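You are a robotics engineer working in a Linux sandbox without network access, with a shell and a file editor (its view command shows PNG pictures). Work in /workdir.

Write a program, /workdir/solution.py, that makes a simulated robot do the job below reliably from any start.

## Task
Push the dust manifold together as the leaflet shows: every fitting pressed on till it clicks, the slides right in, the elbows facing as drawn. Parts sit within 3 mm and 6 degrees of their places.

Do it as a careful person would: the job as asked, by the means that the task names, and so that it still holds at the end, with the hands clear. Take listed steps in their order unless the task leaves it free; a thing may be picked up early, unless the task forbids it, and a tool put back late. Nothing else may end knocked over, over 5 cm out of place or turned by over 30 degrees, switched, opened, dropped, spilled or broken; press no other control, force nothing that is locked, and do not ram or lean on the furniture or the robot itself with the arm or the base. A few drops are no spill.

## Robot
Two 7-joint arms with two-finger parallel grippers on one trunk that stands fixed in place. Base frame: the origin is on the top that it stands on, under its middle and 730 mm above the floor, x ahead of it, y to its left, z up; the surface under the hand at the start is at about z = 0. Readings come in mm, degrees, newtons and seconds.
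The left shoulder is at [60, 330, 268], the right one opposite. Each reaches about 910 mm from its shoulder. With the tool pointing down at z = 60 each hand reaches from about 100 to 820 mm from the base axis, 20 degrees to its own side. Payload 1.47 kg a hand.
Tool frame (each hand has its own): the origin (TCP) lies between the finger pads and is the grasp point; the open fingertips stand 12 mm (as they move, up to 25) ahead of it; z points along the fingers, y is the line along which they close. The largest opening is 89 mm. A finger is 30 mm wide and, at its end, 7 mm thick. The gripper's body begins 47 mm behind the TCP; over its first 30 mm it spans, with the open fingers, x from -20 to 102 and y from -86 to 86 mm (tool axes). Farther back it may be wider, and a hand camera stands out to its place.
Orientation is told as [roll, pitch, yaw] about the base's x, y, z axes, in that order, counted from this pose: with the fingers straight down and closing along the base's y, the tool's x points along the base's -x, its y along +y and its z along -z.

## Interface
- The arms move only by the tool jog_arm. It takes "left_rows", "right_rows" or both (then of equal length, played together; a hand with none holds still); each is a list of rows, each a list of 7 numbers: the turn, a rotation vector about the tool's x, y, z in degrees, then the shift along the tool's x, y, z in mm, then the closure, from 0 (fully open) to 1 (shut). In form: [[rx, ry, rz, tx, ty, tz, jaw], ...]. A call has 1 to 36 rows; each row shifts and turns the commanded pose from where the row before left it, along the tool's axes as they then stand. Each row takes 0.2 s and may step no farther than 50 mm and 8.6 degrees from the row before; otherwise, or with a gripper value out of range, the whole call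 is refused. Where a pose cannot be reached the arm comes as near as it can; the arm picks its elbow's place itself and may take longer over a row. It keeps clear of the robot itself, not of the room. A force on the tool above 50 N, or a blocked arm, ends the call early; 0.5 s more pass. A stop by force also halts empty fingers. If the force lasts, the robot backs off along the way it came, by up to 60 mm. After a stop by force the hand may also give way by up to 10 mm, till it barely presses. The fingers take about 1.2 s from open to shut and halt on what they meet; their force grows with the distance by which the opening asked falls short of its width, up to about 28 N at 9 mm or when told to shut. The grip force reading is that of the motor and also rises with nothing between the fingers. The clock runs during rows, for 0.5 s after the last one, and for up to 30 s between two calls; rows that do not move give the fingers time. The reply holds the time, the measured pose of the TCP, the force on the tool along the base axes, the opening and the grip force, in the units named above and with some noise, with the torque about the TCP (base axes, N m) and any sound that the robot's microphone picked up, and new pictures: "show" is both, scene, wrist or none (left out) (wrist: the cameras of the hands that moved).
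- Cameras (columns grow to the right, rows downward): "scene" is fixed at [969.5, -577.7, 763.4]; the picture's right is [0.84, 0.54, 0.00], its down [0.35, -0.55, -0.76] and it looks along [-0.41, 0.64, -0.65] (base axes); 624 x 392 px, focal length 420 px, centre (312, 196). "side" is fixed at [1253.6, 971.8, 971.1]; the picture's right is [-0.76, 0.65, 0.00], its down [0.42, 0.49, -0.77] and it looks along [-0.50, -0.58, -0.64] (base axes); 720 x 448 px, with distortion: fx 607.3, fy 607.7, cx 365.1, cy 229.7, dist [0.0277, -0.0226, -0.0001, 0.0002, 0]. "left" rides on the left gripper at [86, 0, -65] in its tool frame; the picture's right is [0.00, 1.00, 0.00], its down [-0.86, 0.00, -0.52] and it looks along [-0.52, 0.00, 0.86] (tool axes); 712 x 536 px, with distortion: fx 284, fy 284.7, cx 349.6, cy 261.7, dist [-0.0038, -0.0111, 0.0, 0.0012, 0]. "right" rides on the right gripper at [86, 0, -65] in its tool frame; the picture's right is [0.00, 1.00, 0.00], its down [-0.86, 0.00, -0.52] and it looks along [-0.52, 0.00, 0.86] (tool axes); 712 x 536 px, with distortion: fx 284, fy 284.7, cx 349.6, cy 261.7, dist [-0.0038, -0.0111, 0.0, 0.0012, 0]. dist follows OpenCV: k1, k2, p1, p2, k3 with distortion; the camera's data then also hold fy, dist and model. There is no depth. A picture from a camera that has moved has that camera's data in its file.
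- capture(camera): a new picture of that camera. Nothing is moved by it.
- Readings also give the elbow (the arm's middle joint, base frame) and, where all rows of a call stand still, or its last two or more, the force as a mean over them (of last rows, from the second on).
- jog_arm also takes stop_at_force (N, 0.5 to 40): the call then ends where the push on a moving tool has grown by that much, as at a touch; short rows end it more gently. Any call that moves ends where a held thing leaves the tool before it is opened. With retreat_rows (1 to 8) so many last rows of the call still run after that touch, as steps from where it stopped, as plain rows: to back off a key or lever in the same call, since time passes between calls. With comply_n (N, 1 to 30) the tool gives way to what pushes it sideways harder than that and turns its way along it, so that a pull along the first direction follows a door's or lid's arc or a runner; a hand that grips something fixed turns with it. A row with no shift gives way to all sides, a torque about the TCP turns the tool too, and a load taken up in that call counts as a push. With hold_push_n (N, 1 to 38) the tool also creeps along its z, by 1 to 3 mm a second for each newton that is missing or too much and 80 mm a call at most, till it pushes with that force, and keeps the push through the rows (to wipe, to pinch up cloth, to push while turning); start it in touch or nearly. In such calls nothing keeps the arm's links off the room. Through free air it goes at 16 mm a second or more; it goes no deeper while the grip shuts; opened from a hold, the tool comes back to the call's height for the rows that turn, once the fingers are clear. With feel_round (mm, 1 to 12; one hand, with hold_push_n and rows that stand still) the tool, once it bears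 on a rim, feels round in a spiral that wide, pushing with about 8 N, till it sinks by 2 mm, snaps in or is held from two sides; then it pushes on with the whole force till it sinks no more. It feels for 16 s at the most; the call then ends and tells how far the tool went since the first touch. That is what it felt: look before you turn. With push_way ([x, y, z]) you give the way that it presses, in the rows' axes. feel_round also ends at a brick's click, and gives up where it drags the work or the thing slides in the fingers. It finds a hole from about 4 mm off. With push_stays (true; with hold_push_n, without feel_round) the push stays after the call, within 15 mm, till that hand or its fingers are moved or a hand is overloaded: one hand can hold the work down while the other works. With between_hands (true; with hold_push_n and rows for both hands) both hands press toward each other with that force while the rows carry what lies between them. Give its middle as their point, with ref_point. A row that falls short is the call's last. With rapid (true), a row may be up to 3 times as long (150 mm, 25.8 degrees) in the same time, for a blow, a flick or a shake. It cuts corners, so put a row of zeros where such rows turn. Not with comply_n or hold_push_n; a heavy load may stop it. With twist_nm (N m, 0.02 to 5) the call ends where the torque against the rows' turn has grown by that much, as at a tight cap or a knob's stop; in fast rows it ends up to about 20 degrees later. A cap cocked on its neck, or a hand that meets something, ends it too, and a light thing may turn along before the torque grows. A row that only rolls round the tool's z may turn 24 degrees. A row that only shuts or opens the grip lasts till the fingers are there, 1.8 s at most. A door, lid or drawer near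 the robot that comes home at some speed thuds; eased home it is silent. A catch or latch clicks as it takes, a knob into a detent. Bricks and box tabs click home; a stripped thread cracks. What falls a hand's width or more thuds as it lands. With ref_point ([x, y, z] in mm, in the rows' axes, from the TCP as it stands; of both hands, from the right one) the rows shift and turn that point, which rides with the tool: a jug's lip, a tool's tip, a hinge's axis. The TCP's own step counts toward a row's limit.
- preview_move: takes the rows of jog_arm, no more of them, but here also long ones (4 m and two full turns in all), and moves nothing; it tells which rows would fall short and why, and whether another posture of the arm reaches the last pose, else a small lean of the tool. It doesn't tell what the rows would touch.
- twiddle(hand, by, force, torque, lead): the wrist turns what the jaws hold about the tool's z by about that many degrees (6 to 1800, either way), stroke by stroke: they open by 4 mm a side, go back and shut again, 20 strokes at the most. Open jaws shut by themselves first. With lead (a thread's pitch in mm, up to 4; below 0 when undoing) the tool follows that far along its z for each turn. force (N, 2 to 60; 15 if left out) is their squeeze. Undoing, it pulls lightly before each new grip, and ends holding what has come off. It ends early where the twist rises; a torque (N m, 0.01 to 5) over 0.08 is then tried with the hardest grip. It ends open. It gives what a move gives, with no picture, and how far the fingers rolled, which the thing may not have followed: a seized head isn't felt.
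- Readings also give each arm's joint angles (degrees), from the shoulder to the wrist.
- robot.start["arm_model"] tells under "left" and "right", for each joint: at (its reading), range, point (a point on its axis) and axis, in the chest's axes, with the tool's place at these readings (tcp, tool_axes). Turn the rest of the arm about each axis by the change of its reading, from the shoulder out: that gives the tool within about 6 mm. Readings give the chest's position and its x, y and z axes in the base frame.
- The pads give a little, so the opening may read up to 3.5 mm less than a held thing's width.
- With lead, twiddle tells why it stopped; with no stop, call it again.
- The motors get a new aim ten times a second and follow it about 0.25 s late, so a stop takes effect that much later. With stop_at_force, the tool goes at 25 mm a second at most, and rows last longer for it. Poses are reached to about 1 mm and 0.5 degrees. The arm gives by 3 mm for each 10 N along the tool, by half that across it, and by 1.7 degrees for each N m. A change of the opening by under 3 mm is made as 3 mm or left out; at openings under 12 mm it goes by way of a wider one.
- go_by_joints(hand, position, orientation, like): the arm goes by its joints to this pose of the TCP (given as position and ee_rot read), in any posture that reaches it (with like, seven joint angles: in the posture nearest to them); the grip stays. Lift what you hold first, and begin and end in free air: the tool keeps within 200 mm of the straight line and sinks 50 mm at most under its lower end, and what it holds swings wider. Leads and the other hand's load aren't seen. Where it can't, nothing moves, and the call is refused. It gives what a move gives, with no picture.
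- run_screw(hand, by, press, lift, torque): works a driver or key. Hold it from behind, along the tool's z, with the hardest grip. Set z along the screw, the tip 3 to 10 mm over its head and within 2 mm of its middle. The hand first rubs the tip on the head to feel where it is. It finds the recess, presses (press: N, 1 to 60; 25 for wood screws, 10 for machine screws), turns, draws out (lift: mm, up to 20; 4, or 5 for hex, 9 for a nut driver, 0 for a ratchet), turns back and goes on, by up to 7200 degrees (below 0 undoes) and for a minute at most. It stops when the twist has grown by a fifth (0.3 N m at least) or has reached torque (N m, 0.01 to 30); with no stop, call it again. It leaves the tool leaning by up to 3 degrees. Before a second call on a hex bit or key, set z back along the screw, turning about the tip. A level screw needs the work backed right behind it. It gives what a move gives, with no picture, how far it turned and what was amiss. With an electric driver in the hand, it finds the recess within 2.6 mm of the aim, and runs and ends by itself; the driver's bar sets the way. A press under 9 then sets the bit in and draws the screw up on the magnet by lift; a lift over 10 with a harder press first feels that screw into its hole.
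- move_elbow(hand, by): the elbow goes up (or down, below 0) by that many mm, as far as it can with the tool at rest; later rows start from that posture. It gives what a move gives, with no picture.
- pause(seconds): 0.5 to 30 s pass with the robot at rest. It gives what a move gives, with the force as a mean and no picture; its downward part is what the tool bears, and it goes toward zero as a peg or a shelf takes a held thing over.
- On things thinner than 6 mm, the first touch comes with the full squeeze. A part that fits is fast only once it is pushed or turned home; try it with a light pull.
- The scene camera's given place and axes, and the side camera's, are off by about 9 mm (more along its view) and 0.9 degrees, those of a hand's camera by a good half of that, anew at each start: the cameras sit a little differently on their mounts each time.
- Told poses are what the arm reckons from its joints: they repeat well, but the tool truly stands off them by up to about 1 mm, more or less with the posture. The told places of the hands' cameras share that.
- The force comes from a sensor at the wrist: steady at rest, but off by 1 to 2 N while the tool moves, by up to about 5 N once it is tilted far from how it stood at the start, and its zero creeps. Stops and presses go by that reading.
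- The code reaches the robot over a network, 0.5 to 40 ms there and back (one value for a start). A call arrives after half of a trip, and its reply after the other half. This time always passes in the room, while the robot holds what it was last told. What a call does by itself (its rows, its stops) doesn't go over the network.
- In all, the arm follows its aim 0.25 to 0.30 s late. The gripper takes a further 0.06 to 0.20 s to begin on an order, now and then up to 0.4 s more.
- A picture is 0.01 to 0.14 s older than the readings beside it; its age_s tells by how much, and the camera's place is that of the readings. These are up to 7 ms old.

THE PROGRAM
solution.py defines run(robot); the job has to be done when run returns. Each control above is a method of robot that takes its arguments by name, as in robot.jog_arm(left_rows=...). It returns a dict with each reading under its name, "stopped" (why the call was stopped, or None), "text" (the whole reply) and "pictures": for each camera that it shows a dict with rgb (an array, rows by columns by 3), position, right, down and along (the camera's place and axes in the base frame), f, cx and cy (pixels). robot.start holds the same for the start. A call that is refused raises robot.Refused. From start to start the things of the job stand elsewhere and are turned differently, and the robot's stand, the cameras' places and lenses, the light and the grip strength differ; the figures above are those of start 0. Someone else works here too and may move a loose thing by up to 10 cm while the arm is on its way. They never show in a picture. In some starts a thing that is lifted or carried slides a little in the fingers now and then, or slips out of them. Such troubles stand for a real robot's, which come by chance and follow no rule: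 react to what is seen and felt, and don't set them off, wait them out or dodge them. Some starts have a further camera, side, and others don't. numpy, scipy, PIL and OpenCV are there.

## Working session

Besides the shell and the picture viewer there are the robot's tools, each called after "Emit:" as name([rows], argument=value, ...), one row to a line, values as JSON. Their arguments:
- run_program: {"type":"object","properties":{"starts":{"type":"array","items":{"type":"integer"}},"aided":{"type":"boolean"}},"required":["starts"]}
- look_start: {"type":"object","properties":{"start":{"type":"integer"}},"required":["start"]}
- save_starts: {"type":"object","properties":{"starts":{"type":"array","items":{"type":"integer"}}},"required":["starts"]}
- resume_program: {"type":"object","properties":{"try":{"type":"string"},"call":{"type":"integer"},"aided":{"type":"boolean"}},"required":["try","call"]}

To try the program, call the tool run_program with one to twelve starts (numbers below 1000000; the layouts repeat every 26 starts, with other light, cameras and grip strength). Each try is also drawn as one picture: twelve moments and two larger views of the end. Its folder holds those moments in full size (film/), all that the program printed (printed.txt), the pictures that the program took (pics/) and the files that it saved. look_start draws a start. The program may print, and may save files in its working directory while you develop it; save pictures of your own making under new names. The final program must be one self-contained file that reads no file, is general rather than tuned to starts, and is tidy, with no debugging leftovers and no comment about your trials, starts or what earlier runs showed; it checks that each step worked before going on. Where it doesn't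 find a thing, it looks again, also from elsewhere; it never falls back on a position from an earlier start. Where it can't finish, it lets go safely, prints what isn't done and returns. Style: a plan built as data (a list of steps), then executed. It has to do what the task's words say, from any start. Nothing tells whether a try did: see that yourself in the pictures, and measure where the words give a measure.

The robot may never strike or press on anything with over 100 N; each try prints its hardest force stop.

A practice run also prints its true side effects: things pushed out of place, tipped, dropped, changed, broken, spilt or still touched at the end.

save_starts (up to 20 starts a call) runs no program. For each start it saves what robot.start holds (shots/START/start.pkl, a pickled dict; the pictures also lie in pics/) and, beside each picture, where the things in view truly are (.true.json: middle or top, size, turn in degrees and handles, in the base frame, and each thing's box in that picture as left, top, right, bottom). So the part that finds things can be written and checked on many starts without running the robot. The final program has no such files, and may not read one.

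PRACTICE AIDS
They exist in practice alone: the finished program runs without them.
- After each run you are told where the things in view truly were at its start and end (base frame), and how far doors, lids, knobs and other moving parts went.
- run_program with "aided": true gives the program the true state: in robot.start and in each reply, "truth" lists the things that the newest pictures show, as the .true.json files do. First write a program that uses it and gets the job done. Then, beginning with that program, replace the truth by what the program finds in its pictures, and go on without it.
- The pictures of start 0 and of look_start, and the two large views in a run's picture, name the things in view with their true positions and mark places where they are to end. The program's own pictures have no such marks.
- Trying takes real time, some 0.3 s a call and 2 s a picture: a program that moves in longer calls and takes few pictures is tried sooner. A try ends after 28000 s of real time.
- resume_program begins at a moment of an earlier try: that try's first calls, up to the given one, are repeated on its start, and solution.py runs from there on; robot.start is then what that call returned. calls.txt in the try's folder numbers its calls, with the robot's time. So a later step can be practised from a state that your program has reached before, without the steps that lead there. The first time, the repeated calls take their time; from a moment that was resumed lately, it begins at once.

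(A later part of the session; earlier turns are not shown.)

```bash
cd /workdir && cat src/a_geometry.py src/c_things.py src/d_body.py
```

```text
"""Assembles the dust manifold.

Lengths are in mm and angles in degrees; a pose is a 4 x 4 matrix. Every part has its origin in the
middle of its underside and z up as it sits in the finished manifold. The chamber's front, with the
labels, is its -y side.
"""
from collections import Counter
from contextlib import suppress
from copy import copy
from dataclasses import dataclass, field, replace
from functools import cache, cached_property
from itertools import combinations, combinations_with_replacement, compress, groupby, product

import cv2
import numpy as np
from scipy.sparse.csgraph import dijkstra
from scipy.spatial import ConvexHull, cKDTree
from scipy.spatial.distance import cdist
from scipy.spatial.transform import Rotation

X, Y, Z = np.eye(3)


# ---------------------------------------------------------------- poses

def unit(v):
    v = np.asarray(v, float)
    return v / np.maximum(np.linalg.norm(v, axis=-1, keepdims=True), 1e-9)


def turn(rotvec):
    return Rotation.from_rotvec(rotvec, degrees=True).as_matrix()


def rotvec_of(rotation):
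    return Rotation.from_matrix(rotation).as_rotvec(degrees=True)


def pose(place=(0, 0, 0), rotation=np.eye(3)):
    """One pose, or a stack of them from stacks of places and rotations."""
    place, rotation = np.asarray(place, float), np.asarray(rotation, float)
    out = np.zeros(np.broadcast_shapes(place.shape[:-1], rotation.shape[:-2]) + (4, 4))
    out[..., :3, :3], out[..., :3, 3], out[..., 3, 3] = rotation, place, 1
    return out


def inverse(frame):
    back = np.swapaxes(frame[..., :3, :3], -1, -2)
    return pose(-(back @ frame[..., :3, 3:])[..., 0], back)


def carry(frame, points):
    """Points given in a frame (or in each of a stack of frames), as seen from outside it."""
    points = np.asarray(points, float)
    if points.ndim == 1:
        return frame[..., :3, :3] @ points + frame[..., :3, 3]
    return points @ np.swapaxes(frame[..., :3, :3], -1, -2) + frame[..., None, :3, 3]


def shifted(frame, by):
    return pose(by) @ frame


def turned_about(point, rotvec):
    rotation = turn(rotvec)
    return pose(point - rotation @ point, rotation)


def swing(source, target):
    """The shortest rotation that takes one direction to another."""
    axis = np.cross(source, target)
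    angle = np.degrees(np.arctan2(np.linalg.norm(axis), np.dot(source, target)))
    return turn(unit(axis + 1e-7 * np.cross(source, [.3, .8, .5])) * angle)


def angle_between(a, b):
    return np.degrees(np.arccos(np.clip(np.sum(unit(a) * unit(b), axis=-1), -1, 1)))


def level(azimuth):
    """The level direction at an azimuth."""
    azimuth = np.radians(azimuth)
    return np.stack([np.cos(azimuth), np.sin(azimuth), 0 * azimuth], -1)


def azimuth_of(v):
    return np.degrees(np.arctan2(v[..., 1], v[..., 0]))


def spread(count):
    """Directions spread evenly over the sphere."""
    z = 1 - (2 * np.arange(count) + 1) / count
    return level(137.508 * np.arange(count)) * np.sqrt(1 - z * z)[:, None] + z[:, None] * Z


def between(start, end, spacing):
    """Points evenly spaced between two points, without these."""
    start, end = np.asarray(start, float), np.asarray(end, float)
    count = max(1, int(np.linalg.norm(end - start) / spacing + .47))
    return start + (end - start) * ((np.arange(count) + .5) / count)[:, None]


def evenly(rows, count):
    """So many rows taken evenly from an array."""
    return rows[((np.arange(count) + .5) * len(rows) / max(count, 1)).astype(int)]


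# ---------------------------------------------------------------- the things on the bench

# How strongly a fit resists each shift and turn away from the pose that it starts from.
FREE, LEVEL = (.02, .02, .02, .01, .01, .01), (.02, .02, 1e9, 1e9, 1e9, .02)
KNOWN, STEADY = (10, 10, 10, 6, 6, 6), (8, 8, 8, 120, 120, 120)

# The chamber's ports as x, y and pipe radius, and the heights at which things sit on them.
PORTS = {"red": (-100, -42, 20), "yellow": (5, -42, 16), "blue": (105, -42, 12.5),
         "cap": (-50, 52, 18), "adaptor": (60, 52, 22.5)}
DECK, FLANGE, STUB, SOCKET, PLATE_TOP, SLOT = 55, 63, 14, 15, 29, (19.6, 24.1)
RISER_LENGTHS = {"red": 84, "yellow": 69, "blue": 54}
ELBOW_FACINGS = {"red": 180, "yellow": -90, "blue": 0}
SIZES = {"red": "large", "yellow": "medium", "blue": "small"}


@dataclass(eq=False)
class Thing:
    name: str
    shape: Shape
    pose: np.ndarray = None
    stiffness: tuple = LEVEL
    in_shadow: bool = False

    @property
    def middle(self):
        return carry(self.pose, self.shape.middle)


@dataclass(eq=False)
class Part(Thing):
    """A loose part. Its seat is its pose on its mate, or else on the chamber; sits is its pose on the chamber once it is on.

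    Sides tells how many turns about z look alike, 0 for all. Its crown is where the fingertips can bear on it
    from above, and its leads are other poses that it may have.
    """
    stiffness: tuple = FREE
    kind: str = ""
    colour: str = ""
    radius: float = 0.0
    sides: int = 1
    mate: str = ""
    seat: np.ndarray = None
    handles: tuple = ()
    crown: "Handle" = None
    leads: list = field(default_factory=list)
    sits: np.ndarray = None

    @property
    def fitted(self):
        return self.sits is not None

    @property
    def is_round(self):
        return self.sides == 0


@dataclass
class Handle:
    """A place where a part can be pinched, along any of some directions."""
    centre: tuple
    width: float
    directions: np.ndarray
    cost: float = 0.0


def outline(half_x, half_y, z):
    return [(-half_x, -half_y, z), (half_x, -half_y, z), (half_x, half_y, z), (-half_x, half_y, z), (-half_x, -half_y, z)]


def socket(radius, paint):
    """The inside and the outside of a socket, from its floor round its lip."""
    return [(radius + 1, STUB, paint), (radius + 1.3, 0, paint), (radius + 3.35, 0, paint)]


def chamber_shape():
    box = Block((-150, -90, 0), (150, 90, DECK), ("any", "any", "wood"), lines=[outline(149.6, 89.6, DECK)])
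    flange, top = FLANGE - .6, FLANGE + STUB - .2
    return Shape(box, *(Tube([(0, DECK, None), (r + 5.8, DECK, "dark"), (r + 5.8, flange, "dark"), (r - .25, flange, "white"),
                              (r - .25, top, "white"), (r - 3, top, "any"), (r - 3, flange, None), (0, flange, None)], (x, y, 0))
                        for x, y, r in PORTS.values()))


def leaflet_shape():
    lines = [[(-210, 0, 0), (210, 0, 0), (210, 0, 305), (-210, 0, 305), (-210, 0, 0)]]
    lines += [[(-201, 0, z), (201, 0, z)] for z in (145, 279)] + [[(x, 0, 9), (x, 0, 279)] for x in (-100, 0, 100)]
    return Shape(Block((-210, 0, 0), (210, 3, 305), "paper", lines=lines, frame=pose(rotation=turn(-30 * X)), spacing=6),
                 Block((-210, 0, 0), (210, 193, 2), "paper", spacing=6,
                       lines=[[(-210, 0, 2), (-210, 193, 2), (210, 193, 2), (210, 0, 2)]]))


def board_shape():
    return Shape(Block((-125, -155, 0), (125, 155, 9), ("any", "any", "grey"), lines=[outline(125, 155, 9)]))


def pegs_shape():
    return Shape(*(Tube([(0, 9, None), (r, 9, "any"), (r, 22, "peg"), (0, 22, None)], (x, y, 0))
                   for x, y, r in ((60, 0, 14.5), (-60, -40, 10.5), (60, -100, 7))))


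def cap_shape():
    return Shape(Tube([(0, STUB, "green"), *socket(17.5, "green"), (20.85, 20, "green"), (0, 20, None)]))


def adaptor_shape():
    return Shape(Tube([*socket(22, "dark"), (25.35, SOCKET, "dark"), (22, 18.6, "dark"), (17.3, 43.3, "dark"),
                       (16.4, 66, "dark"), (14.6, 66, "dark"), (14.6, 43.3, None), (19.5, STUB, None)]))


def gate_shape(r, paint):
    stub, bore, top = r - .25, r - 3.4, PLATE_TOP + STUB
    return Shape(Tube([*socket(r, paint), (r + 3.35, 14.4, None), (stub, 14.4, None), (stub, 28.8, paint), (stub, top, paint),
                       (bore, top, paint), (bore, 28.8, None), (bore, STUB, None)]),
                 Block((-r - 8, -r - 8.1, 14.4), (r + 8, r + 8.1, 28.8), paint, bore=bore))


def slide_shape(r, paint):
    side, end = r + 2.25, r + 17.2
    edges = [[(-side, -end, 4.2), (side, -end, 4.2), (side, end - 4, 4.2), (side - 2, end, 2.6), (2 - side, end, 2.6),
              (-side, end - 4, 4.2), (-side, -end, 4.2)], [(-side, end - 4, 4.2), (side, end - 4, 4.2)]]
    return Shape(Block((-side, -end, 0), (side, end, 4.2), "any", lines=edges),
                 Block((-6.6, 1.2 - end, 4.2), (6.6, 16.3 - end, 21.5), paint))


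def riser_shape(r, length, paint):
    return Shape(Tube([*socket(r, "white"), (r + 3.45, 15.4, "white"), (r + .1, 19.2, "white"), (r + .1, 22.6, paint),
                       (r + .1, 31.8, "white"), (r + .1, length + .1, "white"), (r - 2.7, length + .1, "any"),
                       (r - 2.7, 32, None), (r - 2.7, STUB, None)]))


def elbow_shape(r):
    ring = 19.1 + (r + 3) * np.pi / 2
    return Shape(Tube([*socket(r, "grey"), (r + 3.35, 15.2, "grey"), (r, 19.1, "grey"), (r, ring - .1, "dark"),
                       (r + 1.6, ring - .1, "dark"), (r + 1.6, ring + 11.9, "dark"), (r - 3, ring + 11.9, "dark"),
                       (r - 3, ring, None), (r - 3, STUB, None)], bend=(19.1, r + 3)))


def all_parts():
    """The loose parts by name."""
    def port(name):
        return pose((*PORTS[name][:2], FLANGE))

    round_z = level(np.arange(0, 180, 15))
    parts = [Part("cap", cap_shape(), kind="cap", colour="green", sides=0, seat=port("cap"),
                  handles=[Handle(12 * Z, 42.5, [Y])], crown=Handle(20 * Z, 14, [Y])),
             Part("adaptor", adaptor_shape(), kind="adaptor", colour="dark", sides=0, seat=port("adaptor"),
                  handles=[Handle(55 * Z, 35.5, [Y]), Handle(8 * Z, 52, [Y], 1)], crown=Handle(66 * Z, 22, [Y]))]
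    for colour, size in SIZES.items():
        r, length = PORTS[colour][2], RISER_LENGTHS[colour]
        gate, riser = f"{colour} gate", f"{size} riser"
        knob, mouth, bend_top = (0, -r - 8.5, 14), (r + 9, 0, r + 22), (-3, 0, 19 + np.sqrt((r + 4) * (3 * r + 2)))
        parts += [
            Part(gate, gate_shape(r, colour), kind="gate", colour=colour, radius=r, sides=4, seat=port(colour),
                 handles=[Handle(22 * Z, 2 * r + 16, [X, Y]), Handle(36 * Z, 2 * r, round_z[::2], .5)],
                 crown=Handle((PLATE_TOP + STUB) * Z, 2 * r - 11, round_z)),
            Part(f"{colour} slide", slide_shape(r, colour), kind="slide", colour=colour, radius=r,
                 mate=gate, seat=pose((0, -13, 19.7)),
                 handles=[Handle(knob, 14, [X]), Handle(knob, 15.5, [Y], .3), Handle((0, -r - 9, 2), 2 * r + 4, [X], 3)],
                 crown=Handle((0, 2, 1), 2 * r + 48, [Y])),
            Part(riser, riser_shape(r, length, colour), kind="riser", colour=colour, radius=r, sides=0,
                 mate=gate, seat=pose(PLATE_TOP * Z),
                 handles=[Handle((length - 15) * Z, 2 * r, [Y]), Handle((length / 2 + 6) * Z, 2 * r, [Y]),
                          Handle(8 * Z, 2 * r + 7, [Y], 1.5)],
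                 crown=Handle(length * Z, 2 * r - 11, [Y])),
            Part(f"{size} elbow", elbow_shape(r), kind="elbow", colour="dark", radius=r,
                 mate=riser, seat=pose((length - STUB) * Z, turn(ELBOW_FACINGS[colour] * Z)),
                 handles=[Handle(8 * Z, 2 * r + 7, round_z), Handle((5.75, 0, 19), 2 * r + 18.5, [X], .5),
                          Handle(mouth, 2 * r + 3, round_z @ turn(90 * Y), 1.6)],
                 crown=Handle(bend_top, 0, [X]))]
    return {part.name: part for part in parts}


# ---------------------------------------------------------------- the robot's body

WIDEST = 89.0
NO_BALLS = np.zeros((0, 4))
TOOL_DOWN = np.diag([-1.0, 1.0, -1.0])
HAND_CAMERA = pose((86, 0, -65), np.array([[0, 1, 0], [-.8549, 0, -.5189], [-.5189, 0, .8549]]).T)


def balls_at(centres, radius):
    """Balls are rows of x, y, z and radius."""
    centres = np.asarray(centres, float)
    return np.concatenate([centres, np.broadcast_to(radius, centres.shape[:-1])[..., None]], -1)


def balls_in(low, high, radius):
    """Balls that fill a box and bulge a little over its faces."""
    inset = .8 * radius
    grid = [np.linspace(a + inset, b - inset, 1 + int(np.ceil((b - a - 2 * inset) / (2 * radius))))
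            for a, b in zip(low, high)]
    return balls_at(list(product(*grid)), radius)


def carry_balls(frame, balls):
    return balls_at(carry(frame, balls[:, :3]), balls[:, 3])


def gap_between(these, those):
    """The least gap between two sets of balls; the first may be a stack of sets."""
    apart = cdist(these[..., :3].reshape(-1, 3), those[:, :3]) - those[:, 3]
    return (apart.min(1).reshape(these.shape[:-1]) - these[..., 3]).min(-1)


def cut_by_balls(points, eye, balls):
    """Whether one of the balls lies between each of the points and the eye."""
    offsets, lengths = balls[:, :3] - eye, np.linalg.norm(points - eye, axis=1)
    along = unit(points - eye) @ offsets.T
    return np.any((np.sum(offsets ** 2, axis=1) - along ** 2 < balls[:, 3] ** 2) & (along > 0) & (along < lengths[:, None]), axis=1)


def fingertip(opening):
    """How far the fingertips stand ahead of the TCP."""
    return np.sqrt(55 ** 2 - (opening / 2 - 9) ** 2) - 30


PAD = np.vstack([balls_in((-15, 0, -12), (15, 7, 0), 2.2), balls_in((-15, 0, -40), (15, 7, -12), 4.38),
                 balls_in((-9, 7, -48), (9, 15, -10), 5)])
PALM = np.vstack([balls_in((-24, -53, -80), (24, 53, -48), 11), balls_in((-35, -53, -160), (35, 53, -80), 24),
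                  balls_at(between((30, 0, -126), (84, 0, -90), 14), 12),
                  balls_at([(94, 0, -83), (-46, 0, -92), (-46, 0, -111), (0, 0, -175)], [25, 21, 21, 52])])


@cache
def gripper_balls(opening):
    """The gripper in the tool's frame."""
    root = np.array([0, opening / 2, fingertip(opening)])
    hinge, knuckle = root + (0, 10, -47), root + (0, 38, -79)
    links = np.vstack([between(hinge, knuckle, 8), [knuckle], between(knuckle, (0, 35, -91), 14),
                       between(hinge, (0, 20, -76), 14) + 6 * X, between(hinge, (0, 20, -76), 14) - 6 * X])
    finger = np.vstack([PAD + [*root, 0], balls_at(links, 10)])
    return np.vstack([finger, finger * [1, -1, 1, 1], PALM])


def rough_gripper_balls(opening):
    """A few large balls that hold the gripper."""
    side, tip = opening / 2, fingertip(opening)
    half = np.array([(0, side + 5, tip - 11, 20), (0, side + 8, tip - 38, 22), (0, side + 30, tip - 75, 25),
                     (0, 28, -72, 37), (0, 25, -120, 48)])
    middle = [(94, 0, -83, 26), (60, 0, -108, 22), (-42, 0, -101, 30), (0, 0, -170, 55)]
    return np.vstack([half, half * [1, -1, 1, 1], middle])


def mast_balls():
    """The camera mast that stands between the arms."""
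    return np.vstack([balls_at([(-10, 0, 20), (0, 0, 65), (-50, 0, 75), (-95, 0, 75)], 54),
                      balls_at(between((-20, 0, 100), (-190, 0, 900), 30), 36)])


class Linkage:
    """One arm's kinematics. Postures are stacks of seven joint angles."""
    COUNTS, GIRTHS = [5, 1, 2, 7, 2, 3], [55, 66, 60, 52, 50, 50]

    def __init__(self, model, chest):
        self.rest, self.limits = np.array(model["at"]), np.array(model["range"]).T + [[4], [-4]]
        self.points, self.axes = carry(chest, model["point"]), unit(model["axis"]) @ chest[:3, :3].T
        self.tool = chest @ pose(model["tcp"], Rotation.from_matrix(np.transpose(model["tool_axes"])).as_matrix())
        self.twists = np.zeros((7, 4, 4))
        self.twists[:, :3, :3] = np.cross(np.eye(3), self.axes[:, None])
        self.twists[:, :3, 3] = np.cross(self.points, self.axes)
        self.limits[1, 3] = 147
        self.shoulder = self.points[0]
        self.column = balls_at(between(self.shoulder * [1, 1, 0], self.shoulder, 30), 58)
        low, high = (-140, -45, -80, 15, -170, -60, 0), (140, 100, 80, 145, 170, 170, 0)
        self.samples = np.random.default_rng(0).uniform(low, high, (40000, 7))
        self.sample_tools = self.forward(self.samples)[0]
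        self.finder = cKDTree(self.bearing(self.sample_tools))

    @staticmethod
    def bearing(tools):
        return np.hstack([tools[:, :3, 3] - 247 * tools[:, :3, 2], 200 * tools[:, :3, 2]])

    def forward(self, postures):
        """The tool's pose, and a point and the axis of each joint."""
        angles = np.radians(postures - self.rest)[..., None, None]
        turns = np.eye(4) + np.sin(angles) * self.twists + (1 - np.cos(angles)) * (self.twists @ self.twists)
        for i in range(1, 7):
            turns[..., i, :, :] = turns[..., i - 1, :, :] @ turns[..., i, :, :]
        points = (turns[..., :3, :3] @ self.points[..., None])[..., 0] + turns[..., :3, 3]
        return turns[..., 6, :, :] @ self.tool, points, (turns[..., :3, :3] @ self.axes[..., None])[..., 0]

    def solve(self, targets, postures, rounds=14):
        """The postures near the given ones that put the tool at the targets, and which of them get there."""
        for _ in range(rounds):
            tools, points, axes = self.forward(postures)
            miss = np.hstack([(targets[..., :3, 3] - tools[:, :3, 3]) / 5,
                              rotvec_of(targets[..., :3, :3] @ np.swapaxes(tools[:, :3, :3], 1, 2))])
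            rates = np.dstack([np.cross(axes, tools[:, None, :3, 3] - points) * np.radians(1 / 5), axes])
            step = (rates @ np.linalg.solve(np.swapaxes(rates, 1, 2) @ rates + 1e-3 * np.eye(6), miss[..., None]))[..., 0]
            postures = np.clip(postures + step / np.maximum(1, abs(step).max(1, keepdims=True) / 25), *self.limits)
        return postures, np.linalg.norm(miss, axis=1) < .1

    def guesses(self, targets, count):
        """For each target, so many sampled postures that come near it."""
        nearest = self.finder.query(self.bearing(targets), count)[1]
        roll = np.swapaxes(self.sample_tools[nearest, :3, :3], -1, -2) @ targets[:, None, :3, :3]
        postures = self.samples[nearest]
        postures[..., 6] = azimuth_of(roll[..., 0]) * np.sign(self.axes[6] @ self.tool[:3, 2])
        return postures

    def strain(self, postures):
        """Grows with a twisted, stretched or nearly singular posture, and near the ends of the joints."""
        slack = np.minimum(postures - self.limits[0], self.limits[1] - postures)
        return (np.maximum(15 - slack, 0).sum(-1) / 8 + abs(postures[..., 2]) / 60 + abs(postures[..., 4]) / 120
                + np.maximum(30 - abs(postures[..., 5]), 0) / 10 + np.maximum(-20 - postures[..., 1], 0) / 10
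                + np.maximum(55 - postures[..., 3], 0) / 12)

    def balls(self, postures):
        """The tool's pose, and the moving links as balls."""
        tools, points, axes = self.forward(postures)
        shoulder, upper, elbow, wrist, flange = (points[..., i, :] for i in (1, 2, 3, 5, 6))
        forearm = wrist + .75 * np.sum((elbow - wrist) * axes[..., 4, :], -1, keepdims=True) * axes[..., 4, :]
        chain = np.stack([shoulder, upper, elbow, forearm, wrist, flange - 97 * tools[..., :3, 2], flange], -2)
        links = [balls_at(chain[..., i, :] * (1 - part) + chain[..., i + 1, :] * part, self.GIRTHS[i])
                 for i, count in enumerate(self.COUNTS) for part in np.arange(count) / count]
        inward = -81 * np.sign(self.shoulder[1]) * axes[..., 1, :]
        housings = [shoulder + inward + part * (upper - shoulder) for part in (0, .2, .4)]
        housings += [joint + aside * axes[..., i, :] for i, joint in ((3, elbow), (5, wrist), (5, .7 * wrist + .3 * forearm))
                     for aside in (-45, 45)]
        return tools, np.stack([balls_at(centre, 52) for centre in housings] + links, -2)


class Obstacles:
    """Everything below a floor, and a cloud of points on the things that stand above it."""

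    def __init__(self, things, floor=0.0):
        points = np.vstack([floor * Z] + [carry(thing.pose, thing.shape.cloud) for thing in things])
        self.floor, self.tree = floor, cKDTree(points[points[:, 2] >= floor], balanced_tree=False, compact_nodes=False)

    def gap(self, balls, enough=30.0):
        """The least gap to a set of balls, or to each of a stack of sets, as far as it is under enough."""
        radii = balls.reshape(-1, *balls.shape[-2:])[0, :, 3]
        gaps = np.minimum(balls[..., 2] - radii - self.floor, enough)
        for group in (radii <= 5, (radii > 5) & (radii <= 26), radii > 26):
            if group.any():
                apart = self.tree.query(balls[..., group, :3], distance_upper_bound=radii[group].max() + enough)[0]
                gaps[..., group] = np.minimum(gaps[..., group], apart - radii[group])
        return gaps.min(-1)
```

```bash
cd /workdir && cat src/e_arm.py src/i_plan.py
```

```text
# ---------------------------------------------------------------- moving the arms

class Halt(Exception):
    """What was under way cannot go on as planned."""


class Rig:
    """The robot, its latest readings and what it has to keep clear of."""

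    def __init__(self, robot):
        self.robot, self.reading, self.clicks = robot, robot.start, 0
        self.obstacles = Obstacles([])
        self.arms = [Arm(self, "left"), Arm(self, "right")]

    def look(self, camera):
        picture = self.robot.capture(camera=camera.name)["pictures"][camera.name]
        return View(picture, camera, np.vstack([mast_balls()] + [arm.outline() for arm in self.arms]))

    def call(self, control, **arguments):
        try:
            self.reading = getattr(self.robot, control)(**arguments)
        except self.robot.Refused as refusal:
            raise Halt(f"{control} was refused: {refusal}") from None
        self.clicks += any(sound in str(self.reading.get("heard")) for sound in ("snap", "click"))
        return self.reading["stopped"]


class Arm:
    """One arm. Its load is what it carries, as balls in the tool's frame; its claim is room that it is about to need."""
    MARGIN = 22.0

    def __init__(self, rig, side):
        self.rig, self.side = rig, side
        chest = pose(rig.reading["chest position"], np.transpose(rig.reading["chest axes"]))
        self.linkage = Linkage(rig.reading["arm_model"][side], chest)
        self.aim, self.jaw = self.tool, 0.0
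        self.load, self.claim = NO_BALLS, NO_BALLS
        self.camera = Camera(side)
        self.parked = False

    def read(self, name):
        return np.array(self.rig.reading[f"{self.side}_{name}"], float)

    @property
    def tool(self):
        return pose(self.read("position"), Rotation.from_euler("xyz", self.read("ee_rot"), True).as_matrix() @ TOOL_DOWN)

    @property
    def posture(self):
        return self.read("joint angles")

    @property
    def opening(self):
        return float(np.clip(self.read("opening"), 0, WIDEST))

    @property
    def force(self):
        return self.read("wrist_force")

    @property
    def other(self):
        return next(arm for arm in self.rig.arms if arm is not self)

    def hand_balls(self):
        return np.vstack([rough_gripper_balls(self.opening), self.load])

    def balls(self, posture=None):
        tool, links = self.linkage.balls(self.posture if posture is None else posture)
        return np.vstack([self.linkage.column, links, carry_balls(tool, self.hand_balls()), self.claim])

    def outline(self):
        """The arm as it stands, in balls fine enough to tell what it hides."""
        links = self.linkage.balls(self.posture)[1]
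        return np.vstack([self.linkage.column, links, carry_balls(self.tool, gripper_balls(self.opening))])

    def clearance(self, postures, hand, others=None, touching=False):
        """The least gap in each posture between the arm, with these balls as its hand, and everything else.

        With touching, the hand need only keep clear of the robot.
        """
        tools, links = self.linkage.balls(postures)
        hand = carry_balls(tools, hand)
        moving = np.concatenate([links, hand], 1)
        fixed = np.vstack([mast_balls(), self.other.linkage.column if others is None else others])
        apart = np.linalg.norm(hand[:, :, None, :3] - links[:, None, 9:17, :3], axis=-1)
        return np.min([4 * self.rig.obstacles.gap(links[:, :3]), self.rig.obstacles.gap((links if touching else moving)[:, 3:]),
                       gap_between(moving, fixed), gap_between(np.concatenate([links[:, -5:], hand], 1), self.linkage.column),
                       (apart - hand[:, :, None, 3] - links[:, None, 9:17, 3]).min((1, 2))], 0)

    def postures_for(self, targets, hand, others=None, least=4.0, tries=6, touching=False):
        """For each target the least strained clear posture and its cost, which is infinite if there is none."""
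        guesses = self.linkage.guesses(targets, tries)
        guesses[:, 0, :6] = self.posture[:6]
        postures, reached = self.linkage.solve(np.repeat(targets, tries, 0), guesses.reshape(-1, 7))
        costs = np.full(len(postures), np.inf)
        if reached.any():
            gaps = self.clearance(postures[reached], hand, others, touching)
            costs[reached] = np.where(gaps < least, np.inf, self.linkage.strain(postures[reached]) - gaps / 30 + 1)
        costs = (costs + self.travel(postures, self.posture) / 250).reshape(-1, tries)
        best = np.arange(len(targets)), costs.argmin(1)
        return postures.reshape(-1, tries, 7)[best], costs[best]

    @staticmethod
    def travel(a, b):
        return np.linalg.norm((a - b) * [1, 1, .8, .8, .5, .5, .3], axis=-1)

    def way_to(self, goal):
        """A short chain of postures from here to the goal whose straight joins are all clear."""
        start, hand, others = self.posture, self.hand_balls(), self.other.balls()
        ends = np.stack([start, goal])
        end_gaps = self.clearance(ends, hand, others)

        def clear(postures):
            wanted = (end_gaps - 2 + .8 * self.travel(postures[:, None], ends)).min(1)
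            return self.clearance(postures, hand, others) > np.minimum(wanted, self.MARGIN)

        def joined(a, b):
            steps = a + (b - a) * np.linspace(0, 1, 3 + int(self.travel(a, b) / 1.5))[1:-1, None]
            return clear(steps[::5]).all() and clear(steps).all()

        if joined(start, goal):
            return [goal]
        chance = np.random.default_rng(0)
        rises = np.array([40, 80, 130, 200])[:, None, None] * Z
        raised = self.linkage.solve(shifted(self.linkage.forward(ends)[0], rises).reshape(-1, 4, 4), np.tile(ends, (4, 1)))[0]
        for count, scatter in ((12, 0), (150, 12), (400, 30)):
            nodes = start + (goal - start) * np.clip(chance.uniform(-.3, 1.3, (count, 1)), 0, 1)
            nodes += (chance.normal(0, scatter, (count, 7)) - [0, scatter, 0, 0, 0, 0, 0]) * chance.uniform(.3, 1.3, (count, 1))
            nodes = np.clip(np.vstack([raised, (raised[::2] + raised[1::2]) / 2, nodes]), *self.linkage.limits)
            nodes = np.vstack([ends, nodes[clear(nodes) & (nodes[:, 1] > -60)]])
            lengths, checked = self.travel(nodes[:, None], nodes) + 12, set()
            for _ in range(count + 30):
                before = dijkstra(lengths, indices=1, return_predecessors=True)[1]
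                chain = [0]
                while before[chain[-1]] >= 0:
                    chain.append(before[chain[-1]])
                for a, b in zip(chain, chain[1:]):
                    if (a, b) not in checked and not joined(nodes[a], nodes[b]):
                        lengths[a, b] = lengths[b, a] = 0
                        break
                    checked.add((a, b))
                else:
                    if len(chain) > 1:
                        return list(nodes[chain[1:]])
        raise Halt(f"the {self.side} arm finds no clear way")

    def hops(self, start, end):
        """A straight join cut into pieces over which the tool stays near its chord."""
        places = self.linkage.forward(np.linspace(start, end, 13))[0][:, :3, 3]
        bulge = np.linalg.norm(places - np.linspace(places[0], places[-1], 13), axis=1).max()
        if bulge < 130 and places[:, 2].min() > places[[0, -1], 2].min() - 30:
            return [end]
        return self.hops(start, (start + end) / 2) + self.hops((start + end) / 2, end)

    def go(self, target, posture=None):
        """Goes through free air to a pose of the tool."""
        if posture is None:
            (posture,), (cost,) = self.postures_for(target[None], self.hand_balls(), self.other.balls(), tries=16)
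            if cost == np.inf:
                raise Halt(f"the {self.side} arm has no posture for its goal")
        if abs(posture - self.posture).max() < .3:
            return
        way = [self.posture] + self.way_to(posture)
        self.parked = False
        hops = [hop for start, end in zip(way, way[1:]) for hop in self.hops(start, end)]
        for hop in hops:
            self.hop(target if hop is hops[-1] else self.linkage.forward(hop)[0], hop)

    def hop(self, tool, posture, splits=2):
        """One move by joints; where the robot refuses it, it is made in halves."""
        angles = Rotation.from_matrix(tool[:3, :3] @ TOOL_DOWN).as_euler("xyz", True)
        try:
            stopped = self.rig.call("go_by_joints", hand=self.side, position=tool[:3, 3].tolist(),
                                    orientation=angles.tolist(), like=posture.tolist())
        except Halt:
            if not splits:
                raise
            halfway = (self.posture + posture) / 2
            self.hop(self.linkage.forward(halfway)[0], halfway, splits - 1)
            return self.hop(tool, posture, splits - 1)
        self.aim = self.tool if stopped else tool
        if np.linalg.norm(self.tool[:3, 3] - tool[:3, 3]) > 8:
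            raise Halt(f"the {self.side} arm fell short: {stopped}")

    def go_to_posture(self, posture):
        self.go(self.linkage.forward(posture)[0], posture)

    def park(self):
        """Folds the arm away, as far to its own side as it can swing."""
        rests = np.array([(inward, -30, 0, 118, 0, 92, self.posture[6]) for inward in range(-60, 61, 10)], float)
        sweeps = np.linspace(self.posture, rests, 20).reshape(-1, 7)
        shoulders = self.rig.obstacles.gap(self.linkage.balls(sweeps)[1][:, :3]).reshape(20, -1)
        free = self.clearance(rests, self.hand_balls(), self.other.balls()) > self.MARGIN
        for rest in rests[free & (shoulders.min(0) >= np.minimum(shoulders[0], 8))]:
            if not self.parked:
                with suppress(Halt):
                    self.go_to_posture(rest)
                    self.parked = True

    def jog(self, rows, **options):
        return self.rig.call("jog_arm", **{f"{self.side}_rows": [[*map(float, row), self.jaw] for row in rows]}, **options)

    def move(self, target, step=14.0, **options):
        """Goes straight to a pose of the tool; tells why it stopped early, if it did."""
        change = inverse(self.aim) @ target
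        rotvec, shift = rotvec_of(change[:3, :3]), change[:3, 3]
        count = int(np.clip(np.ceil(max(np.linalg.norm(shift) / step, np.linalg.norm(rotvec) / 5)), 1, 36))
        rows = [[*rotvec / count, *turn(-rotvec * i / count) @ shift / count] for i in range(count)]
        stopped = self.jog(rows, **options)
        self.aim = self.tool if stopped or "comply_n" in options else target
        return stopped

    def follow(self, tools, force, step=3.0):
        """Goes through poses of the tool, making up at each for the arm's sag and friction; tells whether it met the force."""
        return any(self.move(tool @ inverse(self.tool) @ self.aim, step=step, stop_at_force=force) for tool in tools)

    def retreat(self, target):
        """Goes straight to a pose, on through light touches, and stops only where it is held back again and again."""
        return any(not self.move(target, step=5, stop_at_force=8) for _ in range(3))

    def bear_down(self, zero, force, give, done):
        """Pushes down harder step by step, yielding sideways, until done, at full force or sunk by so many mm."""
        lowest = self.tool[2, 3] - give
        for _ in range(16):
            load = self.force - zero
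            if done() or load[2] > force or self.tool[2, 3] < lowest:
                break
            self.move(shifted(self.aim, [*np.clip(.3 * load[:2], -1.5, 1.5), -np.clip(.3 * (force + 3 - load[2]), 1, 2.5)]), step=1.5)
        self.move(self.tool)

    def feel_along(self, shift, force, step=1.5):
        """Shifts the tool slowly until it meets so much force; tells whether it did."""
        return bool(self.move(shifted(self.aim, shift), step=step, stop_at_force=force))

    def open_to(self, opening):
        jaw = 1 - float(np.clip(opening, 0, WIDEST)) / WIDEST
        if jaw != self.jaw:
            self.jaw = jaw
            self.jog([np.zeros(6)])

    def press(self, way, force, **options):
        """Pushes along a direction with the tool otherwise at rest."""
        stopped = self.jog(np.zeros((5, 6)), hold_push_n=force, push_way=(self.tool[:3, :3].T @ way).tolist(), **options)
        self.aim = self.tool
        return stopped

    def look(self):
        return self.rig.look(self.camera)

    def look_round(self):
        """Pictures all round from where the hand is, with only its wrist turning."""
        views = []
        for roll in sorted((-120, 0, 120), reverse=bool(self.posture[6] > 0)):
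            with suppress(Halt):
                self.go_to_posture(np.append(self.posture[:6], roll))
                views.append(self.look())
        return views

    def look_at(self, target, directions, distance):
        return self.look() if self.aim_at(target, directions, distance) else None

    def aim_at(self, target, directions, distance):
        """Points the camera at a point along one of the directions, the first if it can; tells whether it got there."""
        gaze = HAND_CAMERA[:3, :3] @ unit([0, -.3, 1])
        rolls = np.arange(0, 360, 30)[:, None]
        rotations = np.vstack([turn(rolls * unit(d)) @ swing(gaze, unit(d)) for d in directions])
        tools = pose(target - rotations @ (distance * gaze + HAND_CAMERA[:3, 3]), rotations)
        postures, costs = self.postures_for(tools, self.hand_balls(), self.other.balls(), least=self.MARGIN, tries=4)
        costs += np.arange(len(tools)) // len(rolls) * .4 + self.travel(postures, self.posture) / 120
        for i in np.argsort(costs)[:3]:
            if costs[i] < np.inf:
                with suppress(Halt):
                    self.go(tools[i], postures[i])
                    return True
        return False


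# ---------------------------------------------------------------- choosing grips

PLAY, STAND_OFF, LIFT = 11.0, 65.0, 70.0


def hand_gaps(obstacles, tools, openings):
    """The gap between the gripper and the obstacles, for each pose of the tool and opening."""
    gaps = np.zeros(len(tools))
    for opening in np.unique(openings):
        which = openings == opening
        gaps[which] = obstacles.gap(carry_balls(tools[which], gripper_balls(opening)), enough=7)
    return gaps


def backed(tools, by):
    return tools @ pose(-by * Z)


class Grips:
    """The ways to hold a part: poses of the tool in the part's frame, with their widths and costs."""
    OFFSETS = [(13, 0, 0), (8, 0, .1), (3, 0, .9), (9, 6, .4), (9, -6, .4), (4, 7, 1.1), (4, -7, 1.1), (9, 11, 1), (9, -11, 1)]

    def __init__(self, part):
        tools, widths, costs = [], [], []
        for handle in part.handles:
            for across in np.array(handle.directions):
                first = unit(np.cross(across, np.cross(across, Z + 1e-3 * X)))
                ways = turn(np.arange(0, 360, 15)[:, None] * across) @ first
                ways = ways[ways[:, 0] > -.01] if part.is_round else ways
                for sign, (depth, aside, cost) in product((1, -1), self.OFFSETS):
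                    rotations = np.stack([np.cross(sign * across, ways), np.tile(sign * across, (len(ways), 1)), ways], -1)
                    tools.append(pose(handle.centre, rotations) @ pose((aside, 0, depth - fingertip(handle.width))))
                    widths += [handle.width] * len(ways)
                    costs += [handle.cost + cost] * len(ways)
        self.tools, self.widths, self.costs = np.vstack(tools), np.array(widths), np.array(costs)
        self.body, self.checked = Obstacles([replace(part, pose=np.eye(4))], floor=-1e3), np.zeros(len(costs), bool)
        self.regular = range(len(costs))

    def add(self, tool, width):
        """Takes in a further pose of the tool, which is used only where it is asked for by the index given back."""
        self.tools, self.widths = np.vstack([self.tools, tool[None]]), np.append(self.widths, width)
        self.costs, self.checked = np.append(self.costs, 0), np.append(self.checked, True)
        return len(self.costs) - 1

    def sound(self, which):
        """Which of these grips leave the fingers clear of the rest of the part, shut and on their way."""
        new = np.unique(which[~self.checked[which]])
        self.checked[new] = True
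        for back, wider, least in ((0, 2.6, 0), (0, PLAY, 1), (22, PLAY, 1), (44, PLAY, 1)):
            clear = hand_gaps(self.body, backed(self.tools[new], back), self.widths[new] + wider) > least
            self.costs[new[~clear]], new = np.inf, new[clear]
        return self.costs[which] < np.inf

    def shun(self, index):
        """Makes a grip that has failed, and those like it, less likely to be chosen."""
        alike = np.einsum("nij,ij->n", abs(self.tools[:, :3, :3]), abs(self.tools[index, :3, :3])) > 2.8
        self.costs[alike & (self.widths == self.widths[index])] += 1.5


@dataclass
class Hold:
    """One arm holding a part at one pose. The empty hand comes or goes backed off, the full one along the route."""
    arm: Arm
    grip: int
    at: np.ndarray
    tool: np.ndarray
    route: np.ndarray
    empty_posture: np.ndarray
    full_posture: np.ndarray
    cost: float


@dataclass
class Move:
    """The holds through which a part goes: picked up, perhaps given and taken, and then seated or stood on the bench."""
    holds: list
    extra: float = 0.0
    seats: bool = True

    @property
    def cost(self):
        return self.extra + sum(hold.cost for hold in self.holds)


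def cheapest(moves):
    return sorted(moves, key=lambda move: move.cost)[:1]


class Planner:
    """Works out how a part gets from where it lies to its seat."""

    def __init__(self, bench, part):
        self.bench, self.part, self.grips = bench, part, Grips(part)

    def spins(self, frame):
        """The poses that count as the same; for a round part, one of them has its y level."""
        if not self.part.is_round:
            return frame[None]
        up = frame[2, :3] + 1e-6 * X
        return frame @ pose(rotation=turn((azimuth_of(up) + np.arange(0, 360, 15))[:, None] * Z))

    def reachable(self, tools, route):
        """For each arm, the postures for the empty and the full hand and their cost, infinite where out of reach."""
        for arm in self.bench.rig.arms:
            wrists = np.linalg.norm(tools[:, :3, 3] - 247 * tools[:, :3, 2] - arm.linkage.shoulder, axis=1)
            which, costs = np.flatnonzero(wrists < 740), np.full(len(tools), np.inf)
            postures = np.zeros((2, len(tools), 7))
            if len(which):
                hand = rough_gripper_balls(45)
                there, costs[which] = arm.postures_for(tools[which], hand, least=6, tries=4, touching=True)
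                for i, ends in enumerate((backed(tools[which], STAND_OFF), shifted(tools[which], route[-1]))):
                    postures[i, which], reached = arm.linkage.solve(ends, there, 8)
                    reached &= abs(postures[i, which] - there).max(1) < 40
                    reached &= arm.clearance(postures[i, which], hand, touching=True) > 6
                    costs[which] += np.where(reached, arm.linkage.strain(postures[i, which]) / 2, np.inf)
            yield arm, postures, costs

    def holds(self, poses, route, lean, grips=None, most=1200):
        """The best hold for each arm and grip, over some poses of the part, with the tool at most so far from upright."""
        grips = np.array(sorted(set(self.grips.regular if grips is None else grips)), int)
        at, grip = (index.ravel() for index in np.meshgrid(np.arange(len(poses)), grips))
        tools = poses[at] @ self.grips.tools[grip]
        leans = angle_between(tools[:, :3, 2], -Z)
        costs = np.where(leans < lean, self.grips.costs[grip] / 2 + 2.5 * (leans / lean) ** 2, np.inf)
        order = np.argsort(costs + np.random.default_rng(0).uniform(0, 1.5, len(costs)))[:np.isfinite(costs).sum()]
        obstacles, best, kept = self.bench.rig.obstacles, {}, 0
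        for start in range(0, len(order), 600):
            batch = order[start:start + 600]
            batch = batch[self.grips.sound(grip[batch])]
            gaps = np.full(len(batch), np.inf)
            stations = [(0, 0 * Z, PLAY), (0, 0 * Z, 2), (30, 0 * Z, PLAY), (STAND_OFF, 0 * Z, PLAY)]
            for back, shift, wider in stations + [(0, shift, 2) for shift in route]:
                placed = shifted(backed(tools[batch], back), shift)
                gaps = np.minimum(gaps, hand_gaps(obstacles, placed, self.grips.widths[grip[batch]] + wider))
                batch, gaps = batch[gaps > .7], gaps[gaps > .7]
            for arm, postures, strains in self.reachable(tools[batch], route):
                totals = costs[batch] + strains / 2 + 3 * (1 - gaps / 7) ** 2
                for i, empty, full, total in zip(batch, *postures, totals):
                    if total < getattr(best.get((arm, grip[i])), "cost", np.inf):
                        best[arm, grip[i]] = Hold(arm, grip[i], poses[at[i]], tools[i], route, empty, full, total)
            kept += len(batch)
            if kept > most and best:
                break
        return sorted(best.values(), key=lambda hold: hold.cost)

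    def on_bench(self, poses, grips=None):
        return self.holds(poses, np.array([.5, 1])[:, None] * LIFT * Z, 65, grips)

    def on_seat(self, grips=None):
        seat = self.bench.seat_of(self.part)
        route = np.array([.3, .6, 1])[:, None] * LIFT * Z
        if self.part.kind == "slide":
            out = -(2 * self.part.radius + 20) * seat[:3, 1]
            route = np.array([out / 2, out, out + 45 * Z])
        return self.holds(self.spins(seat), route, 100, grips)

    def carries(self, picks, ends):
        """The cheapest move in which one hand takes the part all the way, as a list of none or one."""
        ends = {(hold.arm, hold.grip): hold for hold in ends}
        moves = [Move([hold, ends[hold.arm, hold.grip]]) for hold in picks if (hold.arm, hold.grip) in ends]
        return cheapest(moves)

    def varied(self, holds, count):
        """The best holds, with no more than two of any one orientation of the grip."""
        kept, seen = [], Counter()
        for hold in holds:
            key = hold.arm, self.grips.widths[hold.grip], tuple(np.round(self.grips.tools[hold.grip, :3, 1:3].ravel() * 2.5))
            seen[key] += 1
            if seen[key] <= 2:
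                kept.append(hold)
        return kept[:count]

    def gaps_between_hands(self, given, taken, spin):
        """For one grip and each of several others, how near the two grippers come as the part changes hands."""
        tools, widths = inverse(self.grips.tools[given]) @ spin @ self.grips.tools[taken], self.grips.widths[taken]
        gaps, width = np.full(len(taken), np.inf), self.grips.widths[given]
        stations = [(0, 2, 0, 2), (0, 2, 0, PLAY), (0, PLAY, 0, 2)]
        stations += [station for back in (20, 45) for station in ((0, 2, back, PLAY), (back, PLAY, 0, 2))]
        for giver_back, giver_wider, taker_back, taker_wider in stations:
            giver = gripper_balls(width + giver_wider) - [0, 0, giver_back, 0]
            for i in np.flatnonzero(gaps > 2):
                taker = carry_balls(backed(tools[i], taker_back), gripper_balls(widths[i] + taker_wider))
                gaps[i] = min(gaps[i], gap_between(taker, giver))
        return gaps

    def meeting(self, pick, end, spin):
        """The giver's and the taker's hold where they can meet, low over the bench; None if there is no such place."""
        grips = self.grips.tools[pick.grip], spin @ self.grips.tools[end.grip]
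        things = [thing.middle for thing in (self.bench.chamber, *self.bench.boards)]
        spots = np.array([(a + b) / 2 * (X + Y) + height * Z for a, b in combinations_with_replacement(things, 2)
                          for height in (130, 200, 280)])
        chance = np.random.default_rng(0)
        poses = pose(chance.choice(spots, 12000), Rotation.random(12000, chance).as_matrix()) @ pose(-self.part.shape.middle)
        costs = poses[:, 2, 3] / 150
        for hold, grip in zip((pick, end), grips):
            tools = poses @ grip
            wrists = tools[:, :3, 3] - 247 * tools[:, :3, 2] - hold.arm.linkage.shoulder
            costs += (angle_between(tools[:, :3, 2], -Z) / 75) ** 4 + np.maximum(abs(np.linalg.norm(wrists, axis=1) - 480) - 120, 0) / 60
            costs += angle_between(tools[:, :3, 2] - Z / 2, wrists * (X + Y) - 400 * Z) / 70
        order = np.argsort(costs)[:120]
        poses, costs, holds = poses[order], costs[order] / 2, []
        for hold, grip in zip((pick, end), grips):
            tools, hand = poses @ grip, rough_gripper_balls(self.grips.widths[hold.grip] + PLAY)
            there, strains = hold.arm.postures_for(tools, hand, least=15, tries=4)
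            away, reached = hold.arm.linkage.solve(backed(tools, STAND_OFF), there, 8)
            costs += np.where(reached & (hold.arm.clearance(away, hand) > 15), strains / 2, np.inf)
            holds.append([Hold(hold.arm, hold.grip, tool @ inverse(self.grips.tools[hold.grip]), tool, None, *postures, 0)
                          for tool, *postures in zip(tools, away, there)])
        for i in np.argsort(costs)[:np.isfinite(costs).sum()]:
            giver, taker = holds[0][i], holds[1][i]
            gaps = [gap_between(a.arm.linkage.balls(posture)[1], b.arm.balls(b.full_posture))
                    for a, b in ((giver, taker), (taker, giver)) for posture in (a.full_posture, a.empty_posture)]
            if min(gaps) > 20:
                return replace(giver, cost=costs[i] / 2), taker
        return None

    def handovers(self, picks, ends):
        """The cheapest move in which the part changes hands in the air, as a list of none or one."""
        pairs = []
        spins = pose(rotation=turn(np.arange(0, 360 if self.part.is_round else 1, 90)[:, None] * Z))
        for arm in self.bench.rig.arms:
            takers = self.varied([hold for hold in ends if hold.arm is not arm], 60 // len(spins))
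            for pick, spin in product(self.varied([hold for hold in picks if hold.arm is arm], 70 // len(spins)), spins):
                gaps = self.gaps_between_hands(pick.grip, [hold.grip for hold in takers], spin)
                pairs += [(pick.cost + end.cost + max(7 - gap, 0) / 2, pick, end, spin) for end, gap in zip(takers, gaps) if gap > 2]
        moves, tried = [], Counter()
        for cost, pick, end, spin in sorted(pairs, key=lambda pair: pair[0]):
            tried.update([id(pick), id(end)])
            if max(tried[id(pick)], tried[id(end)]) <= 2 and len(moves) < 3 and tried["meetings"] < 14:
                tried["meetings"] += 1
                if met := self.meeting(pick, end, spin):
                    moves.append(Move([pick, *met, end], cost - pick.cost - end.cost + 1))
        return cheapest(moves)

    def stands(self, near):
        """For a few free spots near the given points, the poses in which the part stands upright there."""
        spots, room = self.bench.free_spots(self.part)
        costs = np.maximum(cdist(spots, near), 420).max(1) / 70 - np.minimum(room, 75) / 25
        for _ in range(min(5, len(spots))):
            spot = spots[costs.argmin()]
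            costs += np.maximum(90 - np.linalg.norm(spots - spot, axis=1), 0)
            yield pose(spot, yawed([np.eye(3)], 30))

    def relays(self, picks, seats, way):
        """The cheapest move that stands the part where one hand can take it on to its seat, as a list of none or one."""
        takers = [seats[0].arm] + ([picks[0].arm] if way == self.carries else self.bench.rig.arms)
        for poses in self.stands([arm.linkage.shoulder for arm in takers]):
            stood = self.on_bench(poses, [hold.grip for hold in picks] if way == self.carries else None)
            for move in way(picks, stood):
                onward = self.carries(self.on_bench(self.spins(move.holds[-1].at), [hold.grip for hold in seats]), seats)
                if onward:
                    return [replace(move, extra=move.extra + onward[0].cost + 1, seats=False)]
        return []

    def presses(self):
        """The holds in which the fingertips bear on the seated part from straight above."""
        crown = self.part.crown
        rotations = [np.transpose([np.cross(across, -Z), across, -Z]) for way in np.array(crown.directions) for across in (way, -way)]
        grips = [self.grips.add(backed(pose(crown.centre, rotation), fingertip(crown.width)), crown.width) for rotation in rotations]
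        return self.holds(self.spins(self.bench.seat_of(self.part)), [STAND_OFF * Z], 10, grips)

    def picks(self):
        self.bench.rig.obstacles = self.bench.obstacles(but=self.part)
        return self.on_bench(self.spins(self.part.pose))

    def next_move(self):
        """The best move of the part toward its seat, or None."""
        picks = self.picks()
        if not picks:
            return None
        moves = self.carries(picks, self.on_seat([hold.grip for hold in picks]))
        seats = [] if moves and moves[0].cost < 6 else self.on_seat()
        for search, worth in ((lambda: self.relays(picks, seats, self.carries), 6), (lambda: self.handovers(picks, seats), 7),
                              (lambda: self.relays(picks, seats, self.handovers), 13)):
            if seats and not (moves and moves[0].cost < worth):
                moves = cheapest(moves + search())
        return moves[0] if moves else None
```

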